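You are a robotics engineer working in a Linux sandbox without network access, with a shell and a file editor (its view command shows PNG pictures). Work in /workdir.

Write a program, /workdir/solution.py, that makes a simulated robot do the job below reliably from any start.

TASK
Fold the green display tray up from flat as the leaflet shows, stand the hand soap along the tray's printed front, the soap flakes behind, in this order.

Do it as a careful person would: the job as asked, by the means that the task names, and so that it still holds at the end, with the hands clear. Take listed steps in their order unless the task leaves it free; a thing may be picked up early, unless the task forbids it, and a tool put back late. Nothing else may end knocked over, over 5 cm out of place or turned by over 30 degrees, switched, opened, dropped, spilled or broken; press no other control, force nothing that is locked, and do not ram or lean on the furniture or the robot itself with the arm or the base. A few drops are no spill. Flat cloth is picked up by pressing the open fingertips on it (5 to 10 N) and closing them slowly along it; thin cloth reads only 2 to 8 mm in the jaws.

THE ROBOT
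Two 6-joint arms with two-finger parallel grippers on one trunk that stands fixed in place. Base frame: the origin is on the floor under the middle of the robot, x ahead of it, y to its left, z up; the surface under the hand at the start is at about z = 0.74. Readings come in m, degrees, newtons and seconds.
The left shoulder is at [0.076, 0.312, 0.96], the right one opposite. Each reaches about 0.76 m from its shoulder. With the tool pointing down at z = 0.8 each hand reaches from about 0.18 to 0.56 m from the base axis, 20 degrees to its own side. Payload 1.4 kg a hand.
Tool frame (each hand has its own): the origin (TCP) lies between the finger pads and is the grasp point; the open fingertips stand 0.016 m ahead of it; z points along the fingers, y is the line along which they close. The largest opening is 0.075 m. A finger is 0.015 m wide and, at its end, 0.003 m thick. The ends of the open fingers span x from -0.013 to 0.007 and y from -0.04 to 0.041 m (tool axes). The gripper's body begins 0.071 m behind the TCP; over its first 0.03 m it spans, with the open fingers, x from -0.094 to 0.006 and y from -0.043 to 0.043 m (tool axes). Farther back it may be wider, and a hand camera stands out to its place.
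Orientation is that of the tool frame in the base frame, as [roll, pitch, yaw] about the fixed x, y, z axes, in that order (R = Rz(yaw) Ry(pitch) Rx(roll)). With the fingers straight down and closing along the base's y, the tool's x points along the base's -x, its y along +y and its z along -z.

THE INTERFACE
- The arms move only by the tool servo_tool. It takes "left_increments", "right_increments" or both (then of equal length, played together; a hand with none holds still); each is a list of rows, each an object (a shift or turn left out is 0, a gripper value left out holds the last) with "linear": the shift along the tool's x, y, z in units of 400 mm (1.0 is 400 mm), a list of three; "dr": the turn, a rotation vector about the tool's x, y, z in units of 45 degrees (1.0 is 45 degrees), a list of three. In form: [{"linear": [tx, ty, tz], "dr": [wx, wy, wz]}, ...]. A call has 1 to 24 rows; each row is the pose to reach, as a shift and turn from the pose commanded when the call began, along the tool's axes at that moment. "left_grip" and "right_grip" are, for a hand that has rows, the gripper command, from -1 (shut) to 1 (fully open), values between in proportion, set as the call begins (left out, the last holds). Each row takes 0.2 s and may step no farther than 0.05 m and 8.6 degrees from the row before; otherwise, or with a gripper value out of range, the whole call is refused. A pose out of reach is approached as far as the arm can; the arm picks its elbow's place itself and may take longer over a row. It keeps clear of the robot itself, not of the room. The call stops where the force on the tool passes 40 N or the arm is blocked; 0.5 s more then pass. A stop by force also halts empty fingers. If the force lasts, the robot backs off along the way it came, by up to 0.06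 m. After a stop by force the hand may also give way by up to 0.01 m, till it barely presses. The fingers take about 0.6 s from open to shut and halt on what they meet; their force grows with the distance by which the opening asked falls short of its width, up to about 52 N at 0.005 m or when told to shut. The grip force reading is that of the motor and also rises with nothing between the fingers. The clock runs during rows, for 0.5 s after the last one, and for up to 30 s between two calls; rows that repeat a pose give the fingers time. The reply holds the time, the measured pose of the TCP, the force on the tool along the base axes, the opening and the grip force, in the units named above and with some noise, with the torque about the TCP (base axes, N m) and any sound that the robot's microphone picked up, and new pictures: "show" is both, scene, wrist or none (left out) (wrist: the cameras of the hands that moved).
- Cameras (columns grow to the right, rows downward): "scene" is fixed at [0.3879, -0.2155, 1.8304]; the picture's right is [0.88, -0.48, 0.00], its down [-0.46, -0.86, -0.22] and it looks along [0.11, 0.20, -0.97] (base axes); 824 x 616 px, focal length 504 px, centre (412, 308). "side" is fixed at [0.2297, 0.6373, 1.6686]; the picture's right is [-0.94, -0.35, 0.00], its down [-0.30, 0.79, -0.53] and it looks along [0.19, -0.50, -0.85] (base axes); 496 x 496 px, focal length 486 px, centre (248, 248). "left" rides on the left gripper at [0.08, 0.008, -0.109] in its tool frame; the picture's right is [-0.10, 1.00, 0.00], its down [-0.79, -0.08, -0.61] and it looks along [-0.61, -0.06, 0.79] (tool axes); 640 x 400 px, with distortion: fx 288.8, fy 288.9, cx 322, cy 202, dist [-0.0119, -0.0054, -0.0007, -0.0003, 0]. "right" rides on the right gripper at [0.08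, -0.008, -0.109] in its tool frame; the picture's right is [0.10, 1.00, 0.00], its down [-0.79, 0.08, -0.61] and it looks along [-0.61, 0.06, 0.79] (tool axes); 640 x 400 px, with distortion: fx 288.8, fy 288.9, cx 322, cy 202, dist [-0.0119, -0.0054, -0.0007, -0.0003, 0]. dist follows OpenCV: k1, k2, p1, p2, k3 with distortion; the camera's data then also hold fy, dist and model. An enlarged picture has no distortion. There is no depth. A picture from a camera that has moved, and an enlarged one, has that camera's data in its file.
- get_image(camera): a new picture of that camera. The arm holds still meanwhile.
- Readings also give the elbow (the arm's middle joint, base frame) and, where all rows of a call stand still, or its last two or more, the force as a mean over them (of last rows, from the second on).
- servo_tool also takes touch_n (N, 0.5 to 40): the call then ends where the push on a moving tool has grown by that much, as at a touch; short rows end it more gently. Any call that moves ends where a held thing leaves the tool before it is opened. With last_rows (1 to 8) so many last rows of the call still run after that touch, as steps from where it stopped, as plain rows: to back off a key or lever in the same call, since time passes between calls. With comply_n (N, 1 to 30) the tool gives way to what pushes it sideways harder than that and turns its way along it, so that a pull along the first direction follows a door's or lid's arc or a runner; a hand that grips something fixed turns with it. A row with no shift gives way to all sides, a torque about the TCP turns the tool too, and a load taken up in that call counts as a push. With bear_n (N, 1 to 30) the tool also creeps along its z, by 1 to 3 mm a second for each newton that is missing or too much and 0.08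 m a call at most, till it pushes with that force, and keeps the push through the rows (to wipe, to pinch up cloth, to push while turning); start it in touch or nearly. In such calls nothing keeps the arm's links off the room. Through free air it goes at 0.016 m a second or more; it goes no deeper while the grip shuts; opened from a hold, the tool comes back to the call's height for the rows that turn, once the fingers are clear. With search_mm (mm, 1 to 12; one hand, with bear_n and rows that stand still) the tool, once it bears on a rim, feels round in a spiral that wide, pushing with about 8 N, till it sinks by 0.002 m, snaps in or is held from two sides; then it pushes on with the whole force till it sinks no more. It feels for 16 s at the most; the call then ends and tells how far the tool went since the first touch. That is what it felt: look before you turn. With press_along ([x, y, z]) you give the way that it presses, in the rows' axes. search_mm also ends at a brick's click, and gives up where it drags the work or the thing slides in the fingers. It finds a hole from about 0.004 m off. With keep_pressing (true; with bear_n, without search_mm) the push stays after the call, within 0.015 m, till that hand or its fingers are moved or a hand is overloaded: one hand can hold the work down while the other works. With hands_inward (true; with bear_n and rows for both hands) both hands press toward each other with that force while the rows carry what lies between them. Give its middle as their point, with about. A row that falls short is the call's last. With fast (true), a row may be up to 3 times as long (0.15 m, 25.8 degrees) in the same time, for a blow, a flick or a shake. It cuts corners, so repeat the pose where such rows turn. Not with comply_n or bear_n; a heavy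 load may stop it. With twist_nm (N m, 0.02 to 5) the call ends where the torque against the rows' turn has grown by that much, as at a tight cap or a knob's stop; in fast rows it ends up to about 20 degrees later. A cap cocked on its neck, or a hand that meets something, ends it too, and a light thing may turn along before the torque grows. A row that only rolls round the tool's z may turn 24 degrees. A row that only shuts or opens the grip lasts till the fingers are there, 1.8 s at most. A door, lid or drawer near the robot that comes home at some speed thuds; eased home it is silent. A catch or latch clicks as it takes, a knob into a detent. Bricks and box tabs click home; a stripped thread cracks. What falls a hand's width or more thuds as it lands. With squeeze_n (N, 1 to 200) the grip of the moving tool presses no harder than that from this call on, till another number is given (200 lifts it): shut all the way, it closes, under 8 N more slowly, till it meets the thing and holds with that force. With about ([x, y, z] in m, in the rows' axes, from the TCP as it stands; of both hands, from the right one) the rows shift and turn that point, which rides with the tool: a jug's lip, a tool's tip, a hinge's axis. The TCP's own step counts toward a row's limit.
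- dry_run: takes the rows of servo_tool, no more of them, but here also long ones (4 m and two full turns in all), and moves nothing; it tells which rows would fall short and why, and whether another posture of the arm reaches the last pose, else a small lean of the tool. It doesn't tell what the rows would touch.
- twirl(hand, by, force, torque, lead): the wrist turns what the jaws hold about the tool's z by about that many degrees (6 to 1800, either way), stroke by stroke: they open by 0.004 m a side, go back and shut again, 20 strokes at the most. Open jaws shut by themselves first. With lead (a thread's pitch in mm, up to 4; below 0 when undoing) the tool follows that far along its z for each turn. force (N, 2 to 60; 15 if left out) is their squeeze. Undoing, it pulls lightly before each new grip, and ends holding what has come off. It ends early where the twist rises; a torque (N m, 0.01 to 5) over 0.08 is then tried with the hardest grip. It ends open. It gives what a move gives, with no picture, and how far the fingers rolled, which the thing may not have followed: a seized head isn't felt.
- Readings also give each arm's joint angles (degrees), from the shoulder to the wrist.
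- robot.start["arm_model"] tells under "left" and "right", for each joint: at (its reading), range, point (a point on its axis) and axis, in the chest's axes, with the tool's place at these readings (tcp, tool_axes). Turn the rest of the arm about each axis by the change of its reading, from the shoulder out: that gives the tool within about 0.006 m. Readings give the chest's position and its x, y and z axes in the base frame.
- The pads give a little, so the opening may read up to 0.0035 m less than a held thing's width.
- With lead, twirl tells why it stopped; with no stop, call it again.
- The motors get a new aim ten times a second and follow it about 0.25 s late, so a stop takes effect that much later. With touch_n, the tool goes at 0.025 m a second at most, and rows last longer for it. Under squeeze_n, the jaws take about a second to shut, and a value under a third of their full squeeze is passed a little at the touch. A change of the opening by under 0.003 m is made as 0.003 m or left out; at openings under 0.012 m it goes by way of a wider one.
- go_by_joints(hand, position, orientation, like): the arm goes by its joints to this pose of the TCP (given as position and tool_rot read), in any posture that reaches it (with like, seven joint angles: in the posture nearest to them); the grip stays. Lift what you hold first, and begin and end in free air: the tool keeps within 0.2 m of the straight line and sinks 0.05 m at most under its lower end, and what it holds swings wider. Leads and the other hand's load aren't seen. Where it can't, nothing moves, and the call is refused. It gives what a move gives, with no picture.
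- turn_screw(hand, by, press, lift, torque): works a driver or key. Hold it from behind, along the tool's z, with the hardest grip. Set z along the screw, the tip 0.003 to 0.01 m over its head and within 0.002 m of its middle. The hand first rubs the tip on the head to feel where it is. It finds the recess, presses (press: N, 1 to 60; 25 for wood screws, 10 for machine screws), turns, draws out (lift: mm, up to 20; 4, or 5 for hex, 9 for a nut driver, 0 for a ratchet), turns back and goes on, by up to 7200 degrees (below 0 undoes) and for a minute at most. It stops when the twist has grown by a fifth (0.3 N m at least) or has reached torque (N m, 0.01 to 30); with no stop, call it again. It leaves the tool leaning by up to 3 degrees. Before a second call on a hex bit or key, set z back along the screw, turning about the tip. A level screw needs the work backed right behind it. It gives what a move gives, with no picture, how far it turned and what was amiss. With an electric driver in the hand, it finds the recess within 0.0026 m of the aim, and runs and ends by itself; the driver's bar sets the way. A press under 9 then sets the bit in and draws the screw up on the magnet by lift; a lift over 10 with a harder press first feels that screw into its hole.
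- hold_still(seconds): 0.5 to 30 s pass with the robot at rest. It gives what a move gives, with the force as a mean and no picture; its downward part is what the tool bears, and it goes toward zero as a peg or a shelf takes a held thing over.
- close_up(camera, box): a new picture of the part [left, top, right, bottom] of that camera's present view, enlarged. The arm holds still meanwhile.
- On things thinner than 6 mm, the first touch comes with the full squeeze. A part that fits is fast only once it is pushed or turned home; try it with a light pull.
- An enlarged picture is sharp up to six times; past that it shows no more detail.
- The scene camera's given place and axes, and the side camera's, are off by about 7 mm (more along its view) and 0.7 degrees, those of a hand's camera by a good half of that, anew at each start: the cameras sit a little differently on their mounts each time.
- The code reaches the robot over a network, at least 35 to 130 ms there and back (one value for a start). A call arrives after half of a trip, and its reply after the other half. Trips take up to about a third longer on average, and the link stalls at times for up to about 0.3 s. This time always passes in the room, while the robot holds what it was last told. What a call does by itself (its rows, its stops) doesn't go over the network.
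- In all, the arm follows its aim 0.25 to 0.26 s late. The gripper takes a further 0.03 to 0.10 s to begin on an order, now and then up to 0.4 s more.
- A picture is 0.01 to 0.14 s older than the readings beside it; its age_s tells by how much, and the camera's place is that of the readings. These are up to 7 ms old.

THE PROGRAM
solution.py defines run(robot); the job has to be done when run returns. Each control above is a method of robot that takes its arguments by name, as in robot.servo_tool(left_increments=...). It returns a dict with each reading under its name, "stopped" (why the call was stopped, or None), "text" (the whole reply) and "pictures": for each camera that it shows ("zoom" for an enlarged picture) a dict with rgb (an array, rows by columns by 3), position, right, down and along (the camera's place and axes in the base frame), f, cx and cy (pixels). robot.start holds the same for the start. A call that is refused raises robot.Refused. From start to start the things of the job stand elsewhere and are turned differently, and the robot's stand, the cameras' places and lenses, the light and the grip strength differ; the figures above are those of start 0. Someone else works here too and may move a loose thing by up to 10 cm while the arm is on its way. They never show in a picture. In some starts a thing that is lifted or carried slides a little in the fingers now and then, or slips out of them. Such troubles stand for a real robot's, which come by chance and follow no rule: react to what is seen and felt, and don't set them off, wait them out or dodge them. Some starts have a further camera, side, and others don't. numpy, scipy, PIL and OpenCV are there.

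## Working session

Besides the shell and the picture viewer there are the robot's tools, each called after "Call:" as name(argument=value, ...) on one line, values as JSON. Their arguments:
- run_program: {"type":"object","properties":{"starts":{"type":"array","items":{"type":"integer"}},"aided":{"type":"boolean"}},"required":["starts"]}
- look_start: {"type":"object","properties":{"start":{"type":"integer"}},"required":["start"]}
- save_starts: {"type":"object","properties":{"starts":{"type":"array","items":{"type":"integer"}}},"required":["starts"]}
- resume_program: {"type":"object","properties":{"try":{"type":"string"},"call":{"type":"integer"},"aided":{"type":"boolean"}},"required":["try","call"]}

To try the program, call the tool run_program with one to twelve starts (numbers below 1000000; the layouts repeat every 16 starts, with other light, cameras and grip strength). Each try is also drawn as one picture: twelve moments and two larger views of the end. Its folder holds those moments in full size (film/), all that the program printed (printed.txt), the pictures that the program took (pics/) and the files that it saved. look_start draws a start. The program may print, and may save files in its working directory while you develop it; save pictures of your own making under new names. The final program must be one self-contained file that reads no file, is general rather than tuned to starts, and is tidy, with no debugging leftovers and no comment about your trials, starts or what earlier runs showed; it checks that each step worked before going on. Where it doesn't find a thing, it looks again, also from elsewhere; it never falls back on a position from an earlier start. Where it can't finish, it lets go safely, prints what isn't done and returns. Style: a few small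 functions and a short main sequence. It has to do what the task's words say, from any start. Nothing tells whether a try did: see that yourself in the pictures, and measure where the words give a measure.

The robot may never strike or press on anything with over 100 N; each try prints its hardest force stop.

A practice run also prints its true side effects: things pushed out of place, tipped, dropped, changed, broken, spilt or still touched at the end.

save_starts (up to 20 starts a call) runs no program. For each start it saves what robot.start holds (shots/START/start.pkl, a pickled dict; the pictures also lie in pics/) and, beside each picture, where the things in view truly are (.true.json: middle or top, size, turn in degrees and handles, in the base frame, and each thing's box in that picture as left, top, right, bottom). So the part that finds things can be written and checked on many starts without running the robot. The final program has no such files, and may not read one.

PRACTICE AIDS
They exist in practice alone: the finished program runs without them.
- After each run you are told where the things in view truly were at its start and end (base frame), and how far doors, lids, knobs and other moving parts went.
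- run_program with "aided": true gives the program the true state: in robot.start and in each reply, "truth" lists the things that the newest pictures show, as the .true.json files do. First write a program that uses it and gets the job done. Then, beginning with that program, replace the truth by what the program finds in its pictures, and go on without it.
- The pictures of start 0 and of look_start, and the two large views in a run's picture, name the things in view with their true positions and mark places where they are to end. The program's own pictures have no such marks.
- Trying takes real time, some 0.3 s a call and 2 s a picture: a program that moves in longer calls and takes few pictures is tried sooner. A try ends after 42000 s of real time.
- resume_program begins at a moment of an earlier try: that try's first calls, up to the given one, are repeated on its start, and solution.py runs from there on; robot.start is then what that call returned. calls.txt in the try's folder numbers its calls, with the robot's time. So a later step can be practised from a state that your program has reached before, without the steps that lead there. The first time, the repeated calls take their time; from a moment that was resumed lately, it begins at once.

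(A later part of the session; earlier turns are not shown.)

```bash
cd /workdir && cat src/h_fold.py src/i_main.py; cat dev/dbg.py
```

```text
# ---------------------------------------------------------------- making room

def wall_place(world):
    """Where the long walls are raised: aslant, so that one hand can lean far to both sides."""
    x = max(0.37, world.edge + 0.11)
    return np.array([x, 0, np.copysign(30 + 250 * (x - 0.37), world.tray.place[2])])


def end_place(world):
    return np.array([max(0.38, world.edge + 0.085), 0, 0])


def free_of_work(world, route):
    """How far each spot of the table is from where the tray goes along a route and the hands work on it."""
    tray, taken = world.tray, np.zeros(GRID.shape[:2], np.uint8)
    outline = apply(inv(tray.T), tray.corners()) * (1.15, 1.08, 1)
    places = [tray.place] + route
    areas = [np.vstack([apply(on_table(*(a + (b - a) * s)), outline) for s in (k / 4, k / 4 + 0.25)])
             for a, b in zip(places, places[1:]) for k in range(4)]
    areas += [apply(on_table(*place), cuboid((-0.19, 0.19), (-0.2, 0.2), [0])) for place in route]
    areas += [apply(on_table(*route[-1]), cuboid((-0.12, 0.15), (-0.45, 0.45), [0]))]
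    for area in areas:
        cv2.fillConvexPoly(taken, cv2.convexHull(np.c_[cells(area)[::-1]].astype(np.int32)), 1)
    return depth_in(1 - taken)


def ready(world, *route):
    """Make room for the work at some places; tells whether the tray stands at the first, else moves it there."""
    tray = world.tray
    walls = [side for side in (-1, 1) if tray['wall', side] > 60]
    route = list(route) if walls else [np.r_[route[0][:2], tray.place[2]], *route]
    free = free_of_work(world, route)
    while in_the_way := [box for box in world.boxes if free[cells(box.corners())].min() == 0]:
        if not any(move_aside(world, box, free - 0.01) for box in sorted(in_the_way, key=lambda box: box.T[0, 3])):
            raise Trouble('the boxes cannot be moved out of the way')
    if (np.abs(tray.place - route[0]) < (0.025, 0.025, 8)).all():
        return True
    if walls:
        pull_by_wall(world, walls, route[0])
    else:
        drag(world, route[0])


def approach(world, arm, T, grip):
    arm.go(T, grip=grip)
    peek(world, [arm], world.tray)


def pin(arm, T, force):
    arm.settle(raised(T, 0.015), 0.002)
    arm.glide(T, (T, -force * Z), pace=(0.005, 6))


def unpin(arm, height):
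    T = arm.target
    arm.glide((T, 0), (raised(T, height), 0))


def drag(world, goal):
    """Press two fingertips on the flat blank and slide it to a goal; this cannot turn it."""
    tray, sides = world.tray, sorted(SIGNS, key=lambda side: -side * (world.tray.place[2] + goal[2]))
    for pitch, side in itertools.product((0, 10, 20), sides):
        arm, touch = world.arms[side], astride(pose(rot(Z, 90), (-0.02, 0.04 * side, 0)), 1, 0, CARD, 0, 0, pitch)
        if can_reach(arm, [tray.T @ touch, raised(tray.T @ touch, 0.08), on_table(*goal) @ touch]):
            break
    else:
        raise Trouble('the tray is out of reach')
    arm.other.travel(ASIDE)
    approach(world, arm, raised(tray.T @ touch, 0.08), grip=OPEN)
    pin(arm, tray.T @ touch, 12)
    pull = (on_table(*goal) - tray.T)[:3, 3]
    arm.glide(on_table(*goal) @ touch, push=-12 * Z + 4 * pull / max(np.linalg.norm(pull), 0.02), pace=(0.01, 4))
    tray.place = goal.copy()
    unpin(arm, 0.06)


# ---------------------------------------------------------------- the long walls

def sprung_back(angle):
    """The angle at which a crease comes to rest after it was bent this far."""
    return 0.7 * (angle - 13)


def stroke(arm, hinge, way, span, top):
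    """Pin the card with one fingertip, catch the flap's edge with the other and rock the hand to bend the crease."""
    gap = span - 0.0015

    def at(lean, width=gap, x=-0.002):
        return astride(hinge, way, x, 0, lean, -width / 2)

    before, after = at(-2, 0.068, -0.006), at(-2, OPEN, -0.012)
    arm.glide(raised(before, 0.012), grip=0.068)
    arm.settle(within=0.002)
    arm.contact = np.array([0, -way * 0.012, TIP])
    arm.glide(before, (before, -6 * Z), pace=(0.004, 6))
    arm.glide(at(-2), hold=4, grip=gap, squeeze_n=30)
    arm.glide(push=-20 * Z)
    arm.glide(hold=5, grip=0.04, squeeze_n=14)
    arm.glide(at(top), pace=(0.02, 2))
    arm.robot.hold_still(seconds=5)
    arm.glide(at(8, OPEN, -0.012), push=-14 * Z, pace=(0.02, 4), grip=OPEN, squeeze_n=200)
    arm.glide((after, -3 * Z), (raised(after, 0.012), 0))
    arm.contact = TIP * Z


def most_lean(arm, at, limit):
    """The largest lean, up to a limit of either sign, for which the arm reaches at(lean) clear of the trunk."""
    return next((lean for lean in np.linspace(limit, 0, 11) if can_reach(arm, [at(lean)])), 0)


def wall_hinge(arm, side):
    """Where an arm works on a wall's crease, in the tray frame, and the way that keeps its camera outside."""
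    return pose(np.c_[side * X, side * Y, Z], (side * HALF_WIDTH, 0.06 * arm.side, CARD)), arm.side * side


def grip_wall(arm, hinge, way, angle, lean):
    """Slip a finger under a wall that has begun to rise and shut the hand on its faces; tells at what radius."""
    edge = WALL * np.array([cosd(angle), sind(angle)])
    depth = min(0.018, edge[1] / cosd(lean))
    x, z = edge + depth * np.array([sind(lean), -cosd(lean)])
    near = min(0.03, depth * cosd(angle - lean) / sind(angle - lean) + 0.008)
    under = astride(hinge, way, x + 0.012, z, lean, 0.025)
    arm.glide(under @ pose(p=-(depth + 0.012) * Z), grip=0.05)
    arm.settle(within=0.002)
    arm.glide(under, pace=(0.008, 6))
    arm.glide(astride(hinge, way, x + 0.002, z, lean, near / 2), grip=near, hold=2)
    arm.glide(hold=4, grip=0, squeeze_n=45)
    if not 0.001 < arm.width < 0.005:
        raise Trouble('a wall was not gripped')
    return WALL - depth


def let_wall_go(arm):
    arm.glide(arm.T, push=0, grip=0.05, squeeze_n=200, hold=2)
    arm.glide(arm.target @ pose(p=-0.04 * Z))


def pull_by_wall(world, walls, goal):
    """Pinch a standing wall and slide and turn the tray to a goal."""
    tray, sides = world.tray, sorted(SIGNS, key=lambda side: -side * (world.tray.place[2] + goal[2]))
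    for side, wall in itertools.product(sides, walls):
        arm = world.arms[side]
        frame, way = wall_hinge(arm, wall)
        hold = astride(frame, way, 0, WALL - 0.018)
        if can_reach(arm, [tray.T @ hold, raised(tray.T @ hold, 0.06), on_table(*goal) @ hold]):
            break
    else:
        raise Trouble('the tray is out of reach')
    arm.other.travel(ASIDE)
    approach(world, arm, raised(tray.T @ hold, 0.06), grip=OPEN)
    grip_wall(arm, tray.T @ frame, way, tray['wall', wall], 0)
    arm.glide(tray.T @ hold, on_table(*goal) @ hold, push=-2 * Z, pace=(0.01, 4))
    tray.place = goal.copy()
    let_wall_go(arm)


def raise_wall(world, side):
    """Bend a long wall up till a finger fits under it; then pinch it and roll it well past upright."""
    tray, place = world.tray, wall_place(world)
    if not ready(world, place, end_place(world)):
        return
    arm, angle = world.arms[np.sign(place[2])], tray['wall', side]
    frame, way = wall_hinge(arm, side)
    out = most_lean(arm, lambda lean: astride(tray.T @ frame, way, 0.065, 0.03, lean, 0.025), -20)
    arm.other.travel(ASIDE)
    approach(world, arm, astride(tray.T @ frame, way, 0.02, 0.075), grip=OPEN)
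    top = most_lean(arm, lambda lean: astride(tray.T @ frame, way, -0.002, 0, lean, -WALL / 2), 45)
    if angle - out < (50 if sprung_back(angle + top) > angle + 4 else 40):
        tray.hoped = {('wall', side): max(sprung_back(angle + top), angle + 4)}
        return stroke(arm, tray.T @ frame, way, WALL, top)
    tray.hoped, out = {('wall', side): 84}, max(out, min(0, angle - 55))
    radius = grip_wall(arm, tray.T @ frame, way, angle, out)

    def at(lean):
        return astride(tray.T @ frame, way, -radius * sind(lean), radius * cosd(lean), lean)

    arm.glide(at(out), push=-4 * Z, hold=3)
    tray.place = place
    top = most_lean(arm, at, 50 if angle < 65 else 55)
    arm.glide(at(out), push=-2 * Z)
    arm.glide(*map(at, np.linspace(out, top, 9)), push=-9 * Z, pace=(0.01, 7))
    arm.robot.hold_still(seconds=15)
    arm.glide(*map(at, np.linspace(top, -3, 9)), push=-3 * Z)
    let_wall_go(arm)


# ---------------------------------------------------------------- the ears and the ends

EAR_IN = 65     # degrees from which an ear counts as folded
END_STROKE = 40


def end_frame(tray, end, across, along=HALF_LENGTH, z=0.0):
    return tray.T @ pose(np.c_[end * Y, -end * X, Z], (across, end * along, z))


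def hold_floor(world, end, back, force):
    """Pin the floor with the other hand's shut fingers, `back` from the middle and leaning away from an end."""
    def at(z):
        return astride(end_frame(world.tray, end, -0.02, -back), end, 0, z, 25)

    arm = world.arms[-end]
    arm.other.travel(ASIDE)
    approach(world, arm, at(0.09), grip=0)
    pin(arm, at(CARD), force)
    return arm


def fold_ear(world, arm, side, end):
    """Sweep an ear inward with one finger and pinch it flat against its wall."""
    tray = world.tray

    def at(x, y, z=0.026, width=0.045):
        hinge = tray.T @ pose(np.c_[side * X, side * Y, Z], (side * HALF_WIDTH, end * y, 0))
        return astride(hinge, side * end, WALL * cosd(tray['wall', side]) + x, z, 0, -width / 2, 38)

    arm.go(at(0.022, 0.15, 0.065), 0.1 if abs(arm.T[1, 3] - tray.place[1]) < 0.2 else CLEAR, grip=0.045)
    arm.settle(within=0.003)
    out, tray.hoped['ear', side, end] = WALL * cosd(tray['wall', side]), 88
    arm.glide(at(0.022, 0.15), at(-0.012, 0.15), at(-0.027, 0.132), at(-0.03, 0.105), at(-0.024, 0.072), pace=(0.01, 6))
    arm.glide(at(-out, 0.072, width=0), hold=5, grip=0, squeeze_n=25)
    note('  ear', arm.width)
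    pinched = arm.width
    arm.glide(at(-out - 0.068, 0.072, width=0.068), grip=0.068, squeeze_n=200, pace=(0.012, 6))
    arm.glide(raised(arm.target, 0.05))
    if pinched < 0.005:
        raise Trouble('an ear was missed')


def fold_ears(world, end):
    if ready(world, end_place(world)):
        holder = hold_floor(world, end, 0.045, 13)
        for side in SIGNS[::-1]:
            if world.tray['ear', side, end] < EAR_IN:
                fold_ear(world, holder.other, side, end)
        unpin(holder, 0.07)


def close_end(world, end):
    """Crease an end flap till a finger fits under it; then roll it over the ears and lock it."""
    tray, arm = world.tray, world.arms[end]
    if not ready(world, end_place(world)):
        return
    holder = hold_floor(world, end, 0.01, 16)
    if tray.faces()[1 + FLAPS.index(('inner', end)), :, 2].max() < TABLE + 0.012:
        hinge = end_frame(tray, end, -0.003, INNER_HINGE, CARD)
        arm.go(astride(hinge, end, 0.02, 0.04), grip=OPEN)
        top = most_lean(arm, lambda lean: astride(hinge, end, -0.002, 0, lean, -WALL / 2), END_STROKE)
        tray.hoped = {('inner', end): sprung_back(tray['inner', end] + top)}
        stroke(arm, hinge, end, FLAP_END - INNER_HINGE, top)
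        unpin(holder, 0.07)
    else:
        tray.hoped = {(crease, end): 90 for crease in ('outer', 'top', 'inner')}
        tray.pressed.discard(end)
        (shove_end if tray['top', end] > 22 else roll_end)(arm, tray, end)
        lock_end(holder, tray, end)


def finger_at(tray, end, x, z, lean, across=38, push=(0, 0), width=0):
    """A hand leaning outward with its lower fingertip at millimetres from an end's lower crease, and its push."""
    hinge = end_frame(tray, end, across / 1000)
    return astride(hinge, end, x / 1000, z / 1000, -lean, width / 2000, -across / 5), hinge[:3, :3] @ (push[0], 0, push[1])


def roll_end(arm, tray, end):
    """Plough under an end flap, carry it up and over, and stay pressing on its top."""
    def through(*points, pace):
        arm.glide(*[finger_at(tray, end, *point) for point in points], pace=(pace, 6))

    arm.go(finger_at(tray, end, 128, 30, 44, 0)[0], grip=0)
    arm.settle(within=0.002)
    through((125, 3, 44, 0, (0, -1)), (103, 3, 44, 0, (-3, -1)), pace=0.008)
    through((96, 25, 44, 0), (76, 52, 46, 12), (41, 71, 54, 25), (3, 76, 65, 38, (-2, 0)), pace=0.01)
    through((-8, 68, 72, 38, (-5, -2)), (-13, 62, 72, 38, (-5, -6)), (-13, 54, 72, 38, (-4, -16)), pace=0.005)


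def shove_end(arm, tray, end):
    """Push a flap that has sprung back curled upright with one finger, and stay pressing on its top with the other."""
    def at(x, z, lean, push=(0, 0)):
        return finger_at(tray, end, x, z, lean, 38, push, 36)

    arm.go(at(95, 35, 55)[0], grip=0.036)
    arm.settle(within=0.002)
    arm.glide(at(45, 30, 62), at(15, 37, 68, (-2, 0)), at(1, 37, 68, (-3, 0)), pace=(0.008, 6))
    arm.glide(at(1, 22, 68, (-3, -12)), pace=(0.005, 6))


def lock_end(arm, tray, end):
    """Pinch the inner wall to the outer, little by little, till its tabs find their slots; the other hand presses them home."""
    hinge, presser = end_frame(tray, end, -0.02), arm.other

    def at(x, z, width, lean=0):
        return astride(hinge, end, x / 1000, z / 1000, lean, width / 2000, 35)

    def press(force):
        presser.glide(finger_at(tray, end, -13, 54, 72, 38, (-3, -force)), hold=2)

    unpin(arm, 0.07)
    arm.glide(at(-15, 95, 54, lean=10), at(20, 80, 54), pace=(0.015, 6), grip=0.054)
    arm.settle(within=0.002)
    presser.glide(push=hinge[:3, :3] @ (-3, 0, -10))
    arm.glide(at(20, 40, 54), at(18, 18, 54), pace=(0.008, 6))
    if arm.lag[2] > 0.015:
        raise Trouble('the fingers did not get round an end')
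    arm.clicks = presser.clicks = 0
    for x, z, width in ((10, 14, 38), (5, 12, 24), (1.5, 12, 18)):
        arm.glide(at(x, z, width), grip=width / 1000, pace=(0.004, 6), hold=2)
    if presser.width > 0.005:
        presser.glide(finger_at(tray, end, 20, 45, 72, width=36), finger_at(tray, end, 20, 70, 72))
        presser.glide(finger_at(tray, end, -13, 68, 72), grip=0, hold=3)
    press(7)
    for force, width in itertools.product((16, 22), np.arange(12.2, 5, -0.8)):
        arm.glide(at(1.5, 12, 10), grip=width / 1000, hold=4)
        press(force)
        arm.glide(grip=0.017, hold=1)
        if arm.clicks + presser.clicks:
            break
    press(22)
    note('  lock', force, width, arm.clicks + presser.clicks)
    presser.glide(finger_at(tray, end, -13, 62, 72), finger_at(tray, end, 10, 80, 65), finger_at(tray, end, 70, 110, 45))
    arm.glide(at(20, 16, 75), grip=OPEN, squeeze_n=200, hold=2)
    arm.glide(at(20, 80, 75))


def press_home(world, end):
    """Press on the inner edge of a closed end's top, so that its tabs go all the way in."""
    def at(z, force=0):
        return finger_at(tray, end, -14, z, 45, 0, (0, -force))

    tray, arm = world.tray, world.arms[end]
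    if ready(world, end_place(world)):
        approach(world, arm, at(120)[0], grip=OPEN)
        arm.glide(at(75), grip=0)
        arm.settle(within=0.002)
        arm.glide(at(54), at(52, 18), at(54), at(100), pace=(0.007, 6))
        tray.pressed.add(end)


# ---------------------------------------------------------------- the job

TRIES = 14


def wall_is_up(world, side):
    tray = world.tray
    return tray['wall', side] > (70 if max(tray['ear', side, end] for end in SIGNS) > EAR_IN else 78)


def front_is_known(world):
    return world.tray.front


def ears_are_in(world, end):
    return all(world.tray['ear', side, end] > EAR_IN for side in SIGNS)


def end_is_closed(world, end):
    return world.tray['outer', end] > 80 and world.tray['top', end] + world.tray['inner', end] > 155


def end_is_home(world, end):
    return end in world.tray.pressed


JOB = [('raise the near wall', wall_is_up, raise_wall, -1),
       ('raise the far wall', wall_is_up, raise_wall, 1),
       ('find the printed front', front_is_known, find_front),
       ('fold the left ears in', ears_are_in, fold_ears, 1),
       ('fold the right ears in', ears_are_in, fold_ears, -1),
       ('roll the left end over', end_is_closed, close_end, 1),
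       ('press the left end home', end_is_home, press_home, 1),
       ('roll the right end over', end_is_closed, close_end, -1),
       ('press the right end home', end_is_home, press_home, -1)]
JOB += [(f'stand {kind} box {k + 1} in the tray', in_berth, stand_in_tray, kind, k)
        for kind, count in COUNTS.items() for k in range(count)]


def let_go(world, arm):
    """Stand a box that is still held on the table, open the hand and lift it off the work."""
    arm.contact = TIP * Z
    for box in [box for box in world.boxes if box.holder is arm]:
        spot = next(free_spots(world, arm, box), None)
        if arm.width > box.size[1] - 0.008 and spot is not None:
            flip = 180 * (abs(wrap(yaw_of(spot) - yaw_of(box.T))) > 90)
            set_down(world, arm, box, spot @ pose(rot(Z, flip)))
        else:
            world.boxes.remove(box)
    arm.load = 0
    arm.swing(arm.q, grip=min(arm.width + 0.02, OPEN), squeeze_n=200, hold=2)
    back = arm.solve(arm.T @ pose(p=-0.04 * Z), arm.q, lever=0.05)[0]
    arm.swing(*arm.lifted(back, 0.1))


def attempt(world, step, *arguments):
    """Carry out a step; tells whether it went without trouble. After trouble both hands let go."""
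    try:
        step(world, *arguments)
        return True
    except (Trouble, world.robot.Refused) as trouble:
        print('Trouble:', trouble)
    arms = [] if step is let_go else world.arms_in_turn()
    for _ in range(3):
        arms = [arm for arm in arms if not attempt(world, let_go, arm)]
    return False


def next_step(world):
    return next((entry for entry in JOB if not entry[1](world, *entry[3:])), None)


def work(world):
    """Look the work over and do the first thing that is not done, until all is or one thing will not go."""
    tries = dict.fromkeys(JOB, 0)
    while any(attempt(world, survey) for _ in range(2)) and (entry := next_step(world)) and tries[entry] < TRIES:
        tries[entry] += 1
        note('==', entry[0])
        attempt(world, *entry[2:])


def run(robot):
    world = World(robot)
    for arm in world.arms.values():
        arm.get_in_step()
    if any(attempt(world, explore) for _ in range(4)):
        work(world)
    undone = JOB[JOB.index(next_step(world)):] if next_step(world) else []
    print('Not done: ' + '; '.join(entry[0] for entry in undone) if undone else 'The tray is folded and filled.')


np.set_printoptions(precision=4, suppress=True, linewidth=200)
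import pickle,os,time
HANDS=('left','right'); SIDE={'left':1,'right':-1}
import builtins
LOG=[True]
def print(*a,**k):
    if RECORD:
        with open('log.txt','a') as f: builtins.print(*a,file=f)
    if not RECORD or str(a[0]).startswith(('Not done','The tray is')): builtins.print(*a,**k)
def note(*a): print(*a)
def ints(v): return ','.join('%d'%round(x) for x in v)
def tr(r):
    t=r['truth']; return t['things'] if isinstance(t,dict) else t
def true_place(t):
    x=[x for x in t if x['name']=='green display tray'][0]
    return [*x['centre'][:2],(x['yaw']+180)%180-90]
def true_boxes(t):
    return [Box(k,pose(rot(Z,x['yaw']),x['centre'])) for x in t if x['name'].endswith('box') for k in ['soap' if 'hand' in x['name'] else 'flakes']]
def box_error(b,B):
    t=min([c for c in B if c.kind==b.kind] or [b],key=lambda c:apart(c.T,b.T)[0])
    return np.r_[(b.T-t.T)[:3,3]*1000,wrap(yaw_of(b.T)-yaw_of(t.T),180)].round(1)
def record(n,name,k,r):
    if not RECORD: return
    if isinstance(r,dict):
        r=dict(r); P=r['pictures']={c:dict(p) for c,p in r.get('pictures',{}).items()}
        for c,p in P.items(): cv2.imwrite('c%03d.png'%n,np.asarray(p.pop('rgb'),np.uint8)[...,::-1])
    with open('replies.pkl','ab') as f: pickle.dump((n,name,k,r),f)
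RECORD=True
class Counted:
    def __init__(s,robot,n=0): s.__dict__.update(r=robot,n=n,start=robot.start,Refused=robot.Refused,truth={},last=None)
    def __getattr__(s,name):
        f=getattr(s.r,name)
        def call(**k):
            s.n+=1
            try: r=f(**k)
            except s.Refused as e: record(s.n,name,k,str(e)); raise
            record(s.n,name,k,r)
            if r.get('truth'):
                s.last=tr(r)
                for x in s.last:
                    if not x['name'].endswith('box'): s.truth[x['name']]=x
            return r
        return call
def flapname(n,front):
    w=n.split()[3:]; s={'front':front,'back':-front}; e={'left':-front,'right':front}
    if w[0] in s: return ('wall',s[w[0]])
    if w[-1]=='ear': return ('ear',s[w[1]],e[w[0]])
    return ({'outer':'outer','wall':'top','inner':'inner'}[w[1]],e[w[0]])
def short(f): return f[0][0].upper()+''.join('+' if k>0 else '-' for k in f[1:])
def true_tray(world):
    t=world.robot.truth; x=t.get('green display tray')
    if not x: return None
    y=x['yaw']+90; ref=world.tray.place[2]; T=Tray([*x['centre'][:2],ref+wrap(y-ref,180)]); T.front=-1 if abs(wrap(y-ref))<90 else 1
    for x in t.values():
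        if 'now' in x: T.angles[FLAPS.index(flapname(x['name'],T.front))]=x['now']
    return T
def state(world):
    t,T=world.tray,true_tray(world); s='%.3f,%.3f,%.0f'%tuple(t.place)
    if T: s+=' err %.0f,%.0f,%.1f'%tuple((t.place-T.place)*(1000,1000,1))
    for f in FLAPS:
        if abs(t[f])>=3 or T and abs(T[f])>=3: s+=' %s%.0f'%(short(f),t[f])+('/%.0f'%T[f] if T else '')
    return s
def save(world,tag):
    if not RECORD: return
    st=dict(n=world.robot.n,world={k:v for k,v in world.__dict__.items() if k!='robot'})
    robots=[a.__dict__.pop('robot') for a in world.arms.values()]; rep=[a.__dict__.pop('reply',None) for a in world.arms.values()]
    pickle.dump(st,open(tag+'.pkl','wb'))
    for a,r,q in zip(world.arms.values(),robots,rep): a.robot,a.reply=r,q
class Un(pickle.Unpickler):
    def find_class(s,m,n): return globals()[n] if n in('Arm','Tray','Box') else super().find_class(m,n)
def restore(robot,path):
    st=Un(open('/workdir/runs/'+path+'.pkl','rb')).load(); w=World.__new__(World); w.__dict__.update(st['world']); w.robot=Counted(robot,st['n'])
    for a in w.arms.values(): a.robot=w.robot
    return w
import sys,types
_m=sys.modules['solmod']=types.ModuleType('solmod')
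for _c in (Arm,Tray,Box): _c.__module__='solmod'; setattr(_m,_c.__name__,_c)
_survey,_peek,_fit,_run,_explore,_steer=survey,peek,fit,run,explore,steer
T0=time.time()
def survey(world):
    save(world,'pre%d'%world.robot.n); n=world.robot.n
    _survey(world); B=true_boxes(world.robot.last or [])
    print('[%d] %ds'%(n,time.time()-T0),state(world),*[b.kind[0]+str(box_error(b,B)) for b in world.boxes if B and b.holder])
def explore(world):
    _explore(world); print('edge %.3f'%world.edge,*[b.kind[0]+str(b.T[:2,3].round(2)) for b in world.boxes]); world.robot.n
def fit(*a):
    global SHARE
    SHARE=_fit(*a); return SHARE
def peek(world,arms,*things):
    arm=arms[0]
    n=world.robot.n+1; p0=world.tray.place.copy(); b0=[t.shift.copy() for t in things if t.kind!='tray']
    try: return _peek(world,arms,*things)
    finally:
        d=(apply(arm.T,TIP*Z)-apply(arm.chain(arm.reading+arm.usual_offset)[0],TIP*Z))*1000
        print('  pk',n,arm.name[0],'%.2f'%SHARE,'tip',ints(d),*(['T',ints((world.tray.place-p0)*(1000,1000,1))] if world.tray in things else []),*[t.kind[0]+' '+ints((t.shift-b)*np.repeat([1000,1],3)) for t,b in zip([t for t in things if t.kind!='tray'],b0)])
RESUME=None
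def run(robot):
    if RESUME: return work(restore(robot,RESUME))
    RECORD and pickle.dump(robot.start,open('start.pkl','wb')); _run(Counted(robot))
MAXT=[5]; MAXN=1400
_attempt,_next_step=attempt,next_step
class Enough(Exception): pass
def attempt(world,step,*a):
    if MAXT[0]<=0 and step not in (let_go,survey) or world.robot.__dict__.get('n',0)>MAXN: raise Enough
    ok=_attempt(world,step,*a)
    if not ok and step is not let_go: MAXT[0]-=1
    return ok
_run2=run
def run(robot):
    try: _run2(robot)
    except Enough: print('Not done: cut off by the development cap')
```

```bash
cd /workdir && ls dev runs && cat dev/lg.sh && for s in 45 37; do echo "== $s"; grep -v "^  pk\|^  box" runs/079_start$s/log.txt | cut -c1-200 | head -90; done
```

```text
dev:
an1.py
an10.py
an11.py
an12.py
an13.py
an14.py
an15.py
an2.py
an3.py
an4.py
an5.py
an6.py
an7.py
an8.py
an9.py
bx.py
cover.py
dbg.py
e1.py
e2.py
e3.py
e4.py
e5.py
e6.py
f_fold_old.py
g_boxes_old.py
gap.py
geo.py
lay.py
lg.sh
lib0.py
lib1.py
lib2.py
mock.py
mock2.py
mont.py
off.py
pk.py
pk2.py
replay.py
rp.py
sim2.py
src_056
src_060
src_078
strokes.py
sub.py
sv.py
t1.py
t2.py
t3.py
tab.py
tab2.py
tips.py
top.py
top2.py
x1.py
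x10.py
x11.py
x12.py
x13.py
x14.py
x15.py
x16.py
x17.py
x18.py
x19.py
x2.py
x20.py
x21.py
x22.py
x23.py
x24.py
x3.py
x4.py
x5.py
x6.py
x7.py
x8.py
x9.py

runs:
002_start8
003_start9
004_start9
005_start9
006_start4
007_start4
008_start4
009_start4
010_start4
011_start4
012_start11
013_start4
014_start4
015_start4
016_start4
017_start4
018_start4
019_start4
020_start9
021_start9
022_start9
023_start9
024_start9
025_start9
026_start9
027_start20
027_start4
027_start9
028_start9
029_start9
030_start9
031_start9
032_start9
033_start9
034_start9
035_start9
036_start9
037_start9
038_start9
039_start9
040_start9
041_start9
042_start9
043_start9
044_start9
045_start9
046_start9
047_start9
048_start9
049_start9
050_start9
051_start9
052_start9
053_start9
054_start9
055_start9
056_start9
057_start9
058_start9
059_start9
060_start1
060_start10
060_start12
060_start13
060_start3
060_start5
060_start6
060_start7
061_start9
062_start9
063_start9
064_start9
065_start9
066_start9
067_start9
068_start9
069_start9
070_start9
071_start16
071_start17
071_start21
071_start23
071_start28
071_start29
072_start28
073_start28
074_start29
075_start29
076_start29
077_start29
078_start18
078_start19
078_start32
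078_start37
078_start39
078_start45
079_start19
079_start32
079_start37
079_start45
#!/bin/bash
# lg.sh RUN : anomalies only
awk '/^\[/{n=$1} /^==/{s=$0} /Trouble|SHORT|tracked|there|lock|calibr/ || (/^STOP/ && !/left the tool/) || (/^  pk/ && $4<0.8) {print n, substr($0,1,130)} /^==/{c[$0]++} END{for(k in c) if(c[k]>1) printf "%s x%d; ", substr(k,4),c[k]; print ""}' /workdir/runs/$1/log.txt
== 45
calibrated 0.99 [ 1.9  0.9 -0.8 -0.4  0.7 -0.7] [-1.2 -0.   1.1  1.5  0.7 -0.6]
edge 0.295 s[0.4  0.34] s[0.52 0.28] s[0.64 0.31] f[ 0.38 -0.26] f[ 0.7  -0.41]
[49] 130s 0.460,0.049,65 err -2,-10,-1.3
== raise the near wall
  aside flakes [ 0.3774 -0.2628] [ 0.375 -0.535]
  grip -90 0 0 0.055
  aside soap [0.4049 0.3384] [0.405 0.52 ]
  grip 90 0 0 0.052
  aside soap [0.5208 0.2783] [0.515 0.505]
  grip 90 15 0 0.052
  there soap [0.6356 0.312 ] 0.0 14
[109] 261s 0.421,0.020,67 err -2,-8,-0.8
== raise the near wall
  there flakes [ 0.6984 -0.4091] 36.873047 64
  there soap [0.636  0.3123] 11.0 31
[150] 343s 0.423,0.023,67 err -2,-8,-1.3
== raise the near wall
STOP stopped in row 18 (left hand): the force on the tool passed its limit at 40 N (the readings are from after the
Trouble: stopped in row 18 (left hand): the force on the tool passed its limit at 40 N (the readings are from after the stop); the commanded pose is now the measured one
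  there flakes [ 0.6984 -0.4091] 32.625 64
  there soap [0.6367 0.3127] 6.21875 26
[191] 447s 0.427,0.028,66 err -2,-8,-0.9
== raise the near wall
  there soap [0.6384 0.3148] 0.0 24
[241] 509s 0.416,0.013,67 err -2,-8,-1.4
== raise the near wall
  there soap [0.6357 0.3121] 0.0 22
[284] 614s 0.419,0.016,66 err -2,-8,-0.7
== raise the near wall
  there flakes [ 0.6987 -0.4082] 45.01367 64
  there soap [0.6388 0.313 ] 0.14355469 25
[333] 717s 0.422,0.019,66 err -2,-9,-1.0
== raise the near wall
  there flakes [ 0.6987 -0.4082] 36.564453 64
  there soap [0.6386 0.315 ] 2.0 20
[382] 800s 0.426,0.023,65 err -1,-9,-0.5
== raise the near wall
  there flakes [ 0.6987 -0.4082] 24.84375 64
  there soap [0.636  0.3123] 8.0 27
[424] 897s 0.429,0.027,65 err -2,-8,-1.0
== raise the near wall
  there soap [0.6363 0.3123] 0.0 27
[468] 969s 0.415,0.011,66 err -2,-9,-1.1
== raise the near wall
  there soap [0.6383 0.315 ] 0.0 23
[517] 1050s 0.417,0.015,66 err -2,-8,-1.4 W-2/4
== raise the near wall
  there flakes [ 0.6986 -0.4091] 45.688477 64
  there soap [0.6358 0.3121] 1.0 27
[560] 1145s 0.420,0.019,65 err -1,-7,-1.1 W-21/22
== raise the near wall
  there flakes [ 0.6986 -0.4091] 41.021484 64
  there soap [0.639  0.3131] 2.25 31
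[607] 1232s 0.420,0.019,65 err -2,-8,-0.9 W-39/40
== raise the near wall
  there soap [0.6383 0.3151] 0.45117188 34
[656] 1330s 0.405,0.009,39 err -2,-8,-1.1 W-81/81
== raise the far wall
  there soap [0.6358 0.3123] 0.0 38
[698] 1422s 0.406,0.010,39 err -2,-8,-1.3 W-81/81
== raise the far wall
  there soap [0.639  0.3133] 0.0 40
[745] 1513s 0.408,0.011,38 err -1,-8,-0.6 W-81/81
== raise the far wall
  there soap [0.6384 0.3148] 0.0 33
[790] 1589s 0.408,0.010,38 err -1,-8,-0.6 W-81/81
== raise the far wall
  there soap [0.6358 0.312 ] 0.0 27
[832] 1676s 0.409,0.011,38 err -1,-8,-0.8 W-81/81
== raise the far wall
  there soap [0.6392 0.3133] 0.0 36
[879] 1767s 0.409,0.012,38 err -2,-8,-0.9 W-80/81
== raise the far wall
  there soap [0.6384 0.315 ] 0.0 31
[926] 1838s 0.410,0.013,38 err -2,-8,-1.2 W-80/81
== raise the far wall
  there soap [0.6359 0.3121] 0.0 31
[968] 1926s 0.411,0.014,38 err -2,-7,-0.5 W-80/81
== raise the far wall
  there flakes [ 0.6986 -0.4091] 50.86328 64
  there soap [0.6387 0.3133] 0.0 30
[1014] 2016s 0.412,0.013,38 err -1,-8,-0.5 W-80/81
== raise the far wall
  there flakes [ 0.6986 -0.4091] 50.86328 64
  there soap [0.6385 0.315 ] 0.0 29
[1058] 2094s 0.412,0.013,37 err -2,-8,-0.6 W-80/81
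== raise the far wall
  there flakes [ 0.6986 -0.4091] 49.58203 64
  there soap [0.6364 0.3125] 0.0 24
[1100] 2186s 0.413,0.014,37 err -2,-8,-0.9 W-80/81
== 37
calibrated 0.99 [ 0.6  0.3  0.6  2.2  1.9 -0.6] [-0.3  0.   1.2  1.7 -1.4  0.8]
edge 0.330 s[0.61 0.28] s[0.66 0.39] s[0.55 0.5 ] f[ 0.44 -0.25]
[44] 157s 0.473,0.100,-4 err -11,4,0.6
== raise the near wall
  aside flakes [ 0.4394 -0.253 ] [ 0.44  -0.535]
  grip 90 0 0 0.055
  aside soap [0.6136 0.281 ] [0.425 0.52 ]
  grip 90 30 0 0.0519
[108] 236s 0.444,0.009,-4 err -11,3,-0.4
== raise the near wall
  there soap [0.6603 0.3923] 86.34668 128
[130] 283s 0.446,0.010,-4 err -12,3,-0.1 W-13/10
== raise the near wall
  there soap [0.6603 0.3923] 80.04883 128
[151] 329s 0.447,0.010,-4 err -11,3,-0.1 W-19/18
== raise the near wall
  there soap [0.6603 0.3923] 77.20996 128
[171] 369s 0.448,0.011,-4 err -11,3,-0.1 W-25/24
== raise the near wall
Trouble: a wall was not gripped
  there soap [0.6603 0.3923] 73.73828 128
[190] 396s 0.461,0.011,-4 err -12,3,0.5 W-25/25
== raise the near wall
Trouble: a wall was not gripped
  there soap [0.6603 0.3923] 69.96875 122
[208] 422s 0.475,0.012,-3 err -12,4,-0.4 W-25/25
== raise the near wall
STOP stopped in row 6 (right hand): the force on the tool passed its limit at 40 N (the readings are from after the
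Trouble: stopped in row 6 (right hand): the force on the tool passed its limit at 40 N (the readings are from after the stop); the commanded pose is now the measured one
  there soap [0.6603 0.3923] 64.0 83
[228] 447s 0.476,0.010,-3 err -11,2,-0.3 W-24/25
== raise the near wall
[247] 471s 0.448,-0.001,-5 err -10,2,0.2 W-24/25
== raise the near wall
Trouble: a wall was not gripped
  there soap [0.6603 0.3923] 96.640625 128
[266] 497s 0.464,-0.001,-4 err -12,2,0.5 W-25/25
== raise the near wall
Trouble: a wall was not gripped
  there soap [0.6603 0.3923] 83.90137 121
[284] 524s 0.477,-0.001,-5 err -12,3,0.2 W-25/25
== raise the near wall
Not done: cut off by the development cap
```

```bash
cd /workdir && cat dev/tips.py dev/strokes.py dev/replay.py dev/mock2.py dev/lay.py; nproc; free -g
```

```text
# python3 dev/tips.py run pre a b : fingertips in the tray frame at each call, with the true angles
exec(open('/workdir/dev/replay.py').read())
run_,pre,a_,b_=sys.argv[1],*map(int,sys.argv[2:5])
_read=Arm.read
def read(self,reply):
    _read(self,reply)
    n=WORLD.robot.n
    if a_<=n<=b_:
        P=inv(WORLD.tray.T)@self.T; Q=inv(WORLD.tray.T)@self.target
        f=lambda P,w:' '.join('['+ints(1000*apply(P,(0,s*w/2,TIP)))+']' for s in (SIGNS if w>0.001 else (1,)))
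        T=true_tray(WORLD); s=''
        if T: s=ints((T.place-WORLD.tray.place)*(1000,1000,1))+' '+' '.join('%s%.0f'%(short(k),T[k]) for k in FLAPS if abs(T[k])>2 and k[0]!='ear')
        print('   ',n,self.name[0],f(P,self.width),'w %.1f'%(1000*self.width),'lag',ints(1000*self.lag),'F',ints(self.force),'g %.0f'%reply[self.name+'_gripper_force'],'|',s,(reply['stopped'] or '')[:50],*[l[:40] for l in reply['text'].splitlines() if 'heard' in l])
Arm.read=read
replay(run_,pre,b_)
exec(open('/workdir/dev/replay.py').read())
for run_ in sys.argv[1:]:
    R=replies(run_); rb=Replayer(run_,0,0); arms={h:Arm(rb,SIDE[h]) for h in HANDS}; print(run_)
    pres=sorted(int(os.path.basename(p)[3:-4]) for p in glob.glob(f'/workdir/runs/{run_}/pre*.pkl'))
    for n,(nm,k,r) in R.items():
        if k.get('squeeze_n')!=22: continue
        h='left' if 'left_increments' in k else 'right'; a=arms[h]
        w=restore(rb,f'{run_}/pre{max(p for p in pres if p<n)}'); a.offset=w.arms[SIDE[h]].usual_offset
        def ang(m): return {x['name'][19:]:x['now'] for x in tr(R[m][2]) if 'now' in x}
        m=n+1
        while R[m][0]!='hold_still' and m<n+5: m+=1
        A0,A1=ang(n-1),ang(m); f=max(A0,key=lambda f:A1.get(f,0)-A0[f])
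        out=[]
        for j in (n-1,n):
            a.read(R[j][2]); P=[apply(a.T,(0,s*a.width/2,TIP))[2]-TABLE for s in SIGNS]; out.append('z %4.1f %4.1f w%.1f F%2.0f'%(*(1000*np.array(P)),1000*a.width,a.force[2]))
        print(' ',n,h[0],'%-10s'%f[:10],'%4.0f>%4.0f>%4.0f>%4.0f'%(A0[f],ang(n).get(f,0),A1[f],ang(m+2).get(f,0)),*out,'g%.0f'%R[n][2][h+'_gripper_force'],'| w%.1f'%(1000*R[m][2][h+'_grip_width']),'STOP' if any(R[j][2].get('stopped') for j in range(n-1,m+2)) else '')
# usage: exec this, then w=replay('062_start9',141,stop=200)
exec(open('/workdir/dev/off.py').read())
RECORD=False
class Stop(Exception): pass
def replies(run):
    out={}
    with open(f'/workdir/runs/{run}/replies.pkl','rb') as f:
        while True:
            try: n,name,k,r=pickle.load(f)
            except EOFError: return out
            out[n]=(name,k,r)
def picture_data(run,n,R=None):
    r=(R or replies(run))[n][2]; p=dict(next(iter(r['pictures'].values()))); p['rgb']=cv2.imread(f'/workdir/runs/{run}/c%03d.png'%n)[...,::-1]; return p
class Replayer:
    class Refused(Exception): pass
    def __init__(s,run,n,stop):
        s.run,s.n,s.stop,s.R=run,n,stop,replies(run); p=f'/workdir/runs/{run}/start.pkl'
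        s.start=pickle.load(open(p,'rb')) if os.path.exists(p) else None
    def __getattr__(s,name):
        def call(**k):
            s.n+=1
            if s.n>s.stop or s.n not in s.R: raise Stop(s.n)
            nm,k0,r=s.R[s.n]
            if nm!=name: raise Stop(f'diverged at {s.n}: {name} for {nm}')
            if isinstance(r,str): raise s.Refused(r)
            r=dict(r)
            if r['pictures']: r['pictures']={c:picture_data(s.run,s.n,s.R) for c in r['pictures']}
            return r
        return call
def replay(run,pre=None,stop=10**9):
    global WORLD
    rb=Replayer(run,pre or 0,stop)
    try:
        if pre: WORLD=restore(rb,f'{run}/pre{pre}'); work(WORLD)
        else:
            WORLD=World(Counted(rb))
            for a in WORLD.arms.values(): a.get_in_step()
            any(attempt(WORLD,explore) for _ in range(4)); work(WORLD)
    except Stop as e: print('stop',e)
    return WORLD
def show(run,n,p,things,reach=3):
    return draw(p,dict(pic=picture_data(run,n)),things,reach)
exec(open('/workdir/dev/lay.py').read().split("if __name__")[0])
EDGES={0:(.33,.68,-.66),1:(.135,.72,-.67),2:(.17,.64,-.7),3:(.23,.6,-.78),4:(.24,.63,-.75),5:(.32,.73,-.63),6:(.21,.72,-.68),7:(.19,.63,-.75),8:(.23,.75,-.65),9:(.2,.75,-.62),10:(.18,.75,-.62),11:(.25,.75,-.65),12:(.18,.6,-.78),13:(.29,.64,-.7),14:(.22,.65,-.72),15:(.28,.65,-.72)}
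LOG=[]; W=None; CUR=['']
def play(self,steps,hold=1,grip=None,**o):
    if grip is not None: self.width=max(grip,0.002) if not (o.get('squeeze_n')==SQUEEZE) else GW[0]
    if o.get('squeeze_n')==25: self.width=0.008
    for q,p in steps:
        self.command(q,p); self.reading=self.aim
        P=self.parts(); loose=[b for b in W.boxes if b.holder is not self and not(b is GW[1])]
        if loose:
            c=clearance(P,loose)
            if c<0.012 and 'stand' not in CUR[0] or c<0.002: HITS.setdefault(CUR[0],[]).append(round(c,3))
        x=np.vstack(P[2:5]); x=x[np.abs(x[:,1])<0.47]
        if len(x) and x[:,0].min()<0.14: HITS.setdefault('trunk '+CUR[0],[]).append(round(x[:,0].min(),3))
Arm.play=play; GW=[0,None]
_take=take
def take(world,arm,grasp): GW[:]=grasp.width,grasp.box; LOG.append('%s%s(%d,%d,%d)'%(grasp.box.kind[0],arm.name[0].upper(),grasp.turn,grasp.pitch,grasp.lean)); _take(world,arm,grasp)
_turn=turn_box
def turn_box(world,box):
    GW[1]=box; ok=_turn(world,box)
    if ok:
        arm=world.arms[1 if box.T[1,3]>0 else -1]; way=np.sign(arm.T[1,3]-box.T[1,3]); LOG.append('TURN%d'%way)
        d=box.T[:3,0]*np.sign(box.T[1,0]); box.give_to(None,standing(box.kind,*(box.T[:2,3]+way*.09*d[:2]),yaw_of(box.T)-way*TURN)); world.boxes.append(box)
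    return ok
TURN=float(os.environ.get('TURN',40))
def peek(*a): pass
Arm.lag=property(lambda s:np.zeros(3))
def note(*a):
    if a[0]=='==': CUR[0]=a[1]
    if a[0]=='  aside': LOG.append('%s>%s'%(a[2].round(2),a[3].round(2)))
def survey(world):
    t=world.tray; CUR[0]='survey'
    for f,v in t.hoped.items(): t.angles[FLAPS.index(f)]=v
    t.hoped={}
    for arm in world.arms.values(): aim_camera(arm,t.T[:3,3],100,45,0.42)
    GW[1]=None
def find_front(world): world.tray.front=FRONT
JOB[2]=JOB[2][:2]+(find_front,)
class Rb(Fake):
    Refused=ZeroDivisionError
    def hold_still(s,**k): pass
attempt=_attempt
for n in map(int,sys.argv[1:]):
    t0=time.time(); L=layout(n); W=World(Rb(n)); HITS={}; LOG.clear()
    for a in W.arms.values(): a.reading=a.aim=ASIDE.copy()
    W.tray.place[:]=true_place(L); W.boxes=true_boxes(L); e,l,r=EDGES[n]
    x=[x for x in L if 'tray' in x['name']][0]; FRONT=-1 if abs(wrap(x['yaw']+90))<90 else 1
    W.edge=e; W.room=depth_in((GRID[...,0]>e)&(GRID[...,1]<l)&(GRID[...,1]>r)&~((GRID[...,0]>e+0.42)&(np.abs(GRID[...,1])<0.3)))
    work(W); s=next_step(W)
    print(n,'front',FRONT,'OK' if not s else 'FAIL '+s[0],'%ds'%(time.time()-t0),*LOG,{k:float(min(v)) for k,v in HITS.items()},flush=True)
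exec(open('/workdir/dev/off.py').read())
def layout(n):
    T={}
    th=[]
    for f in glob.glob(f'/workdir/shots/{n}/pics/*.true.json'):
        for x in json.load(open(f))['things']:
            if 'now' in x: continue
            T[(x['name'],tuple(x['centre']))]=x
    return list(T.values())
if __name__=='__main__':
    for n in range(16):
        L=layout(n)
        print(n,' '.join('%s(%.2f,%.2f,%d)'%(x['name'].split()[-2][0] if x['name'].endswith('box') else x['name'][:5],*x['centre'][:2],wrap(x['yaw']+(90 if 'tray' in x['name'] else 0),180)) for x in sorted(L,key=lambda x:x['name'])))
2
               total        used        free      shared  buff/cache   available
Mem:               3           0           3           0           0           3
Swap:              0           0           0
```

```bash
cd /workdir && python3 dev/tips.py 079_start45 109 110 132 2>&1 | cut -c1-220; python3 dev/tips.py 079_start45 517 518 545 2>&1 | cut -c1-220
```

```text
    110 l [164,113,210] [93,129,227] w 75.0 lag -20,-49,-6 F 6,-3,2 g 0 | 18,28,3  
    111 l [203,93,227] [159,154,227] w 75.0 lag 0,0,2 F 5,0,2 g 0 | 18,28,3  
    112 r [-280,-66,232] [-293,-139,227] w 75.0 lag 6,-83,-1 F 6,-1,3 g 0 | 18,28,3  
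    113 r [-223,-25,233] [-203,-97,233] w 75.0 lag 0,1,2 F 6,-1,2 g 0 | 18,28,3  
  there soap [0.6356 0.312 ] 0.0 14
    117 l [431,332,217] [373,284,225] w 75.0 lag 150,-98,1 F -4,-5,-2 g 0 | 2,8,1  
    118 l [427,524,221] [438,450,220] w 75.0 lag -3,0,1 F -2,-7,-2 g 0 | 2,8,1  
    119 r [-594,-56,223] [-661,-23,218] w 75.0 lag 72,34,1 F -3,6,-4 g 0 | 2,8,1  
    120 r [-662,-15,219] [-708,45,219] w 75.0 lag -1,1,-1 F -1,8,-3 g 0 | 2,8,1  
    122 l [511,380,257] [439,362,251] w 75.0 lag -101,38,-25 F -6,-6,-5 g 0 | 2,8,1  
    123 l [509,242,283] [450,288,275] w 75.0 lag -1,1,0 F -6,-3,-3 g 0 | 2,8,1  
    125 l [367,215,269] [301,180,269] w 75.0 lag -1,1,1 F 6,3,3 g 0 | 2,8,1  
    127 l [292,117,268] [228,157,268] w 75.0 lag 0,0,0 F -4,0,-2 g 0 | 2,8,1  
    129 r [-601,-77,254] [-664,-116,262] w 75.0 lag -98,-37,-27 F -6,5,-5 g 0 | 2,8,1  
    130 r [-555,-135,281] [-563,-209,290] w 75.0 lag 0,1,0 F -8,3,-5 g 0 | 2,8,1  
    132 r [-374,-103,276] [-446,-125,276] w 75.0 lag 0,1,2 F 6,-3,5 g 0 | 2,8,1  
stop 133
    518 l [202,91,231] [160,152,229] w 75.0 lag -2,-2,6 F 5,0,3 g 0 | 9,13,1 W-4 
    519 l [202,90,231] [160,152,229] w 75.0 lag -2,-2,6 F 6,0,3 g 0 | 9,13,1 W-4 
    520 r [-370,-96,231] [-422,-150,223] w 75.0 lag -14,-193,-4 F 6,-4,3 g 0 | 9,13,1 W-4 
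    521 r [-225,-19,232] [-206,-92,232] w 75.0 lag -2,0,2 F 7,1,2 g 0 | 9,13,1 W-4 
  there soap [0.6383 0.315 ] 0.0 23
    525 r [-491,-100,226] [-565,-110,218] w 75.0 lag 152,99,3 F -4,5,-3 g 0 | 2,8,1 W-4 
    526 r [-658,-34,218] [-705,24,219] w 75.0 lag -2,0,-1 F -1,6,-2 g 0 | 2,8,1 W-4 
    527 l [436,454,228] [414,382,232] w 75.0 lag 70,-33,10 F -2,-5,-3 g 0 | 2,8,1 W-4 
    528 l [416,534,229] [429,460,230] w 75.0 lag -3,-2,10 F -1,-6,-2 g 0 | 2,8,1 W-4 
    530 l [504,392,270] [432,373,261] w 75.0 lag -101,36,-13 F -5,-6,-4 g 0 | 2,8,1 W-4 
    531 l [503,253,295] [443,298,285] w 75.0 lag -2,-4,11 F -6,-4,-4 g 0 | 2,8,1 W-4 
    533 l [362,223,277] [296,186,276] w 75.0 lag -2,-5,8 F 5,3,4 g 0 | 2,8,1 W-4 
    535 l [289,123,274] [224,161,272] w 75.0 lag -1,-5,5 F -7,1,-4 g 0 | 2,8,1 W-4 
    537 r [-593,-95,254] [-655,-137,262] w 75.0 lag -98,-38,-27 F -6,5,-5 g 0 | 2,8,1 W-4 
    538 r [-546,-153,281] [-551,-227,290] w 75.0 lag 1,1,0 F -4,3,-2 g 0 | 2,8,1 W-4 
    540 r [-367,-114,275] [-438,-139,275] w 75.0 lag -1,0,0 F 6,-3,4 g 0 | 2,8,1 W-4 
    542 r [-301,-77,273] [-315,-151,273] w 75.0 lag -1,1,-1 F -4,-1,-3 g 0 | 2,8,1 W-4 
  box soap [0.6358 0.3123] 0.77 False
  box soap [0.6358 0.3121] 0.77 False
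[517] 3s 0.417,0.015,66 err -2,-8,-1.4 W-2/4
== raise the near wall
    544 r [-603,-70,229] [-669,-34,228] w 75.0 lag 60,22,9 F 0,1,3 g 0 | 2,8,1 W-4 
    545 r [-659,-35,220] [-706,24,220] w 75.0 lag -2,-1,0 F 0,0,2 g 0 | 2,8,1 W-4 
stop 546
```

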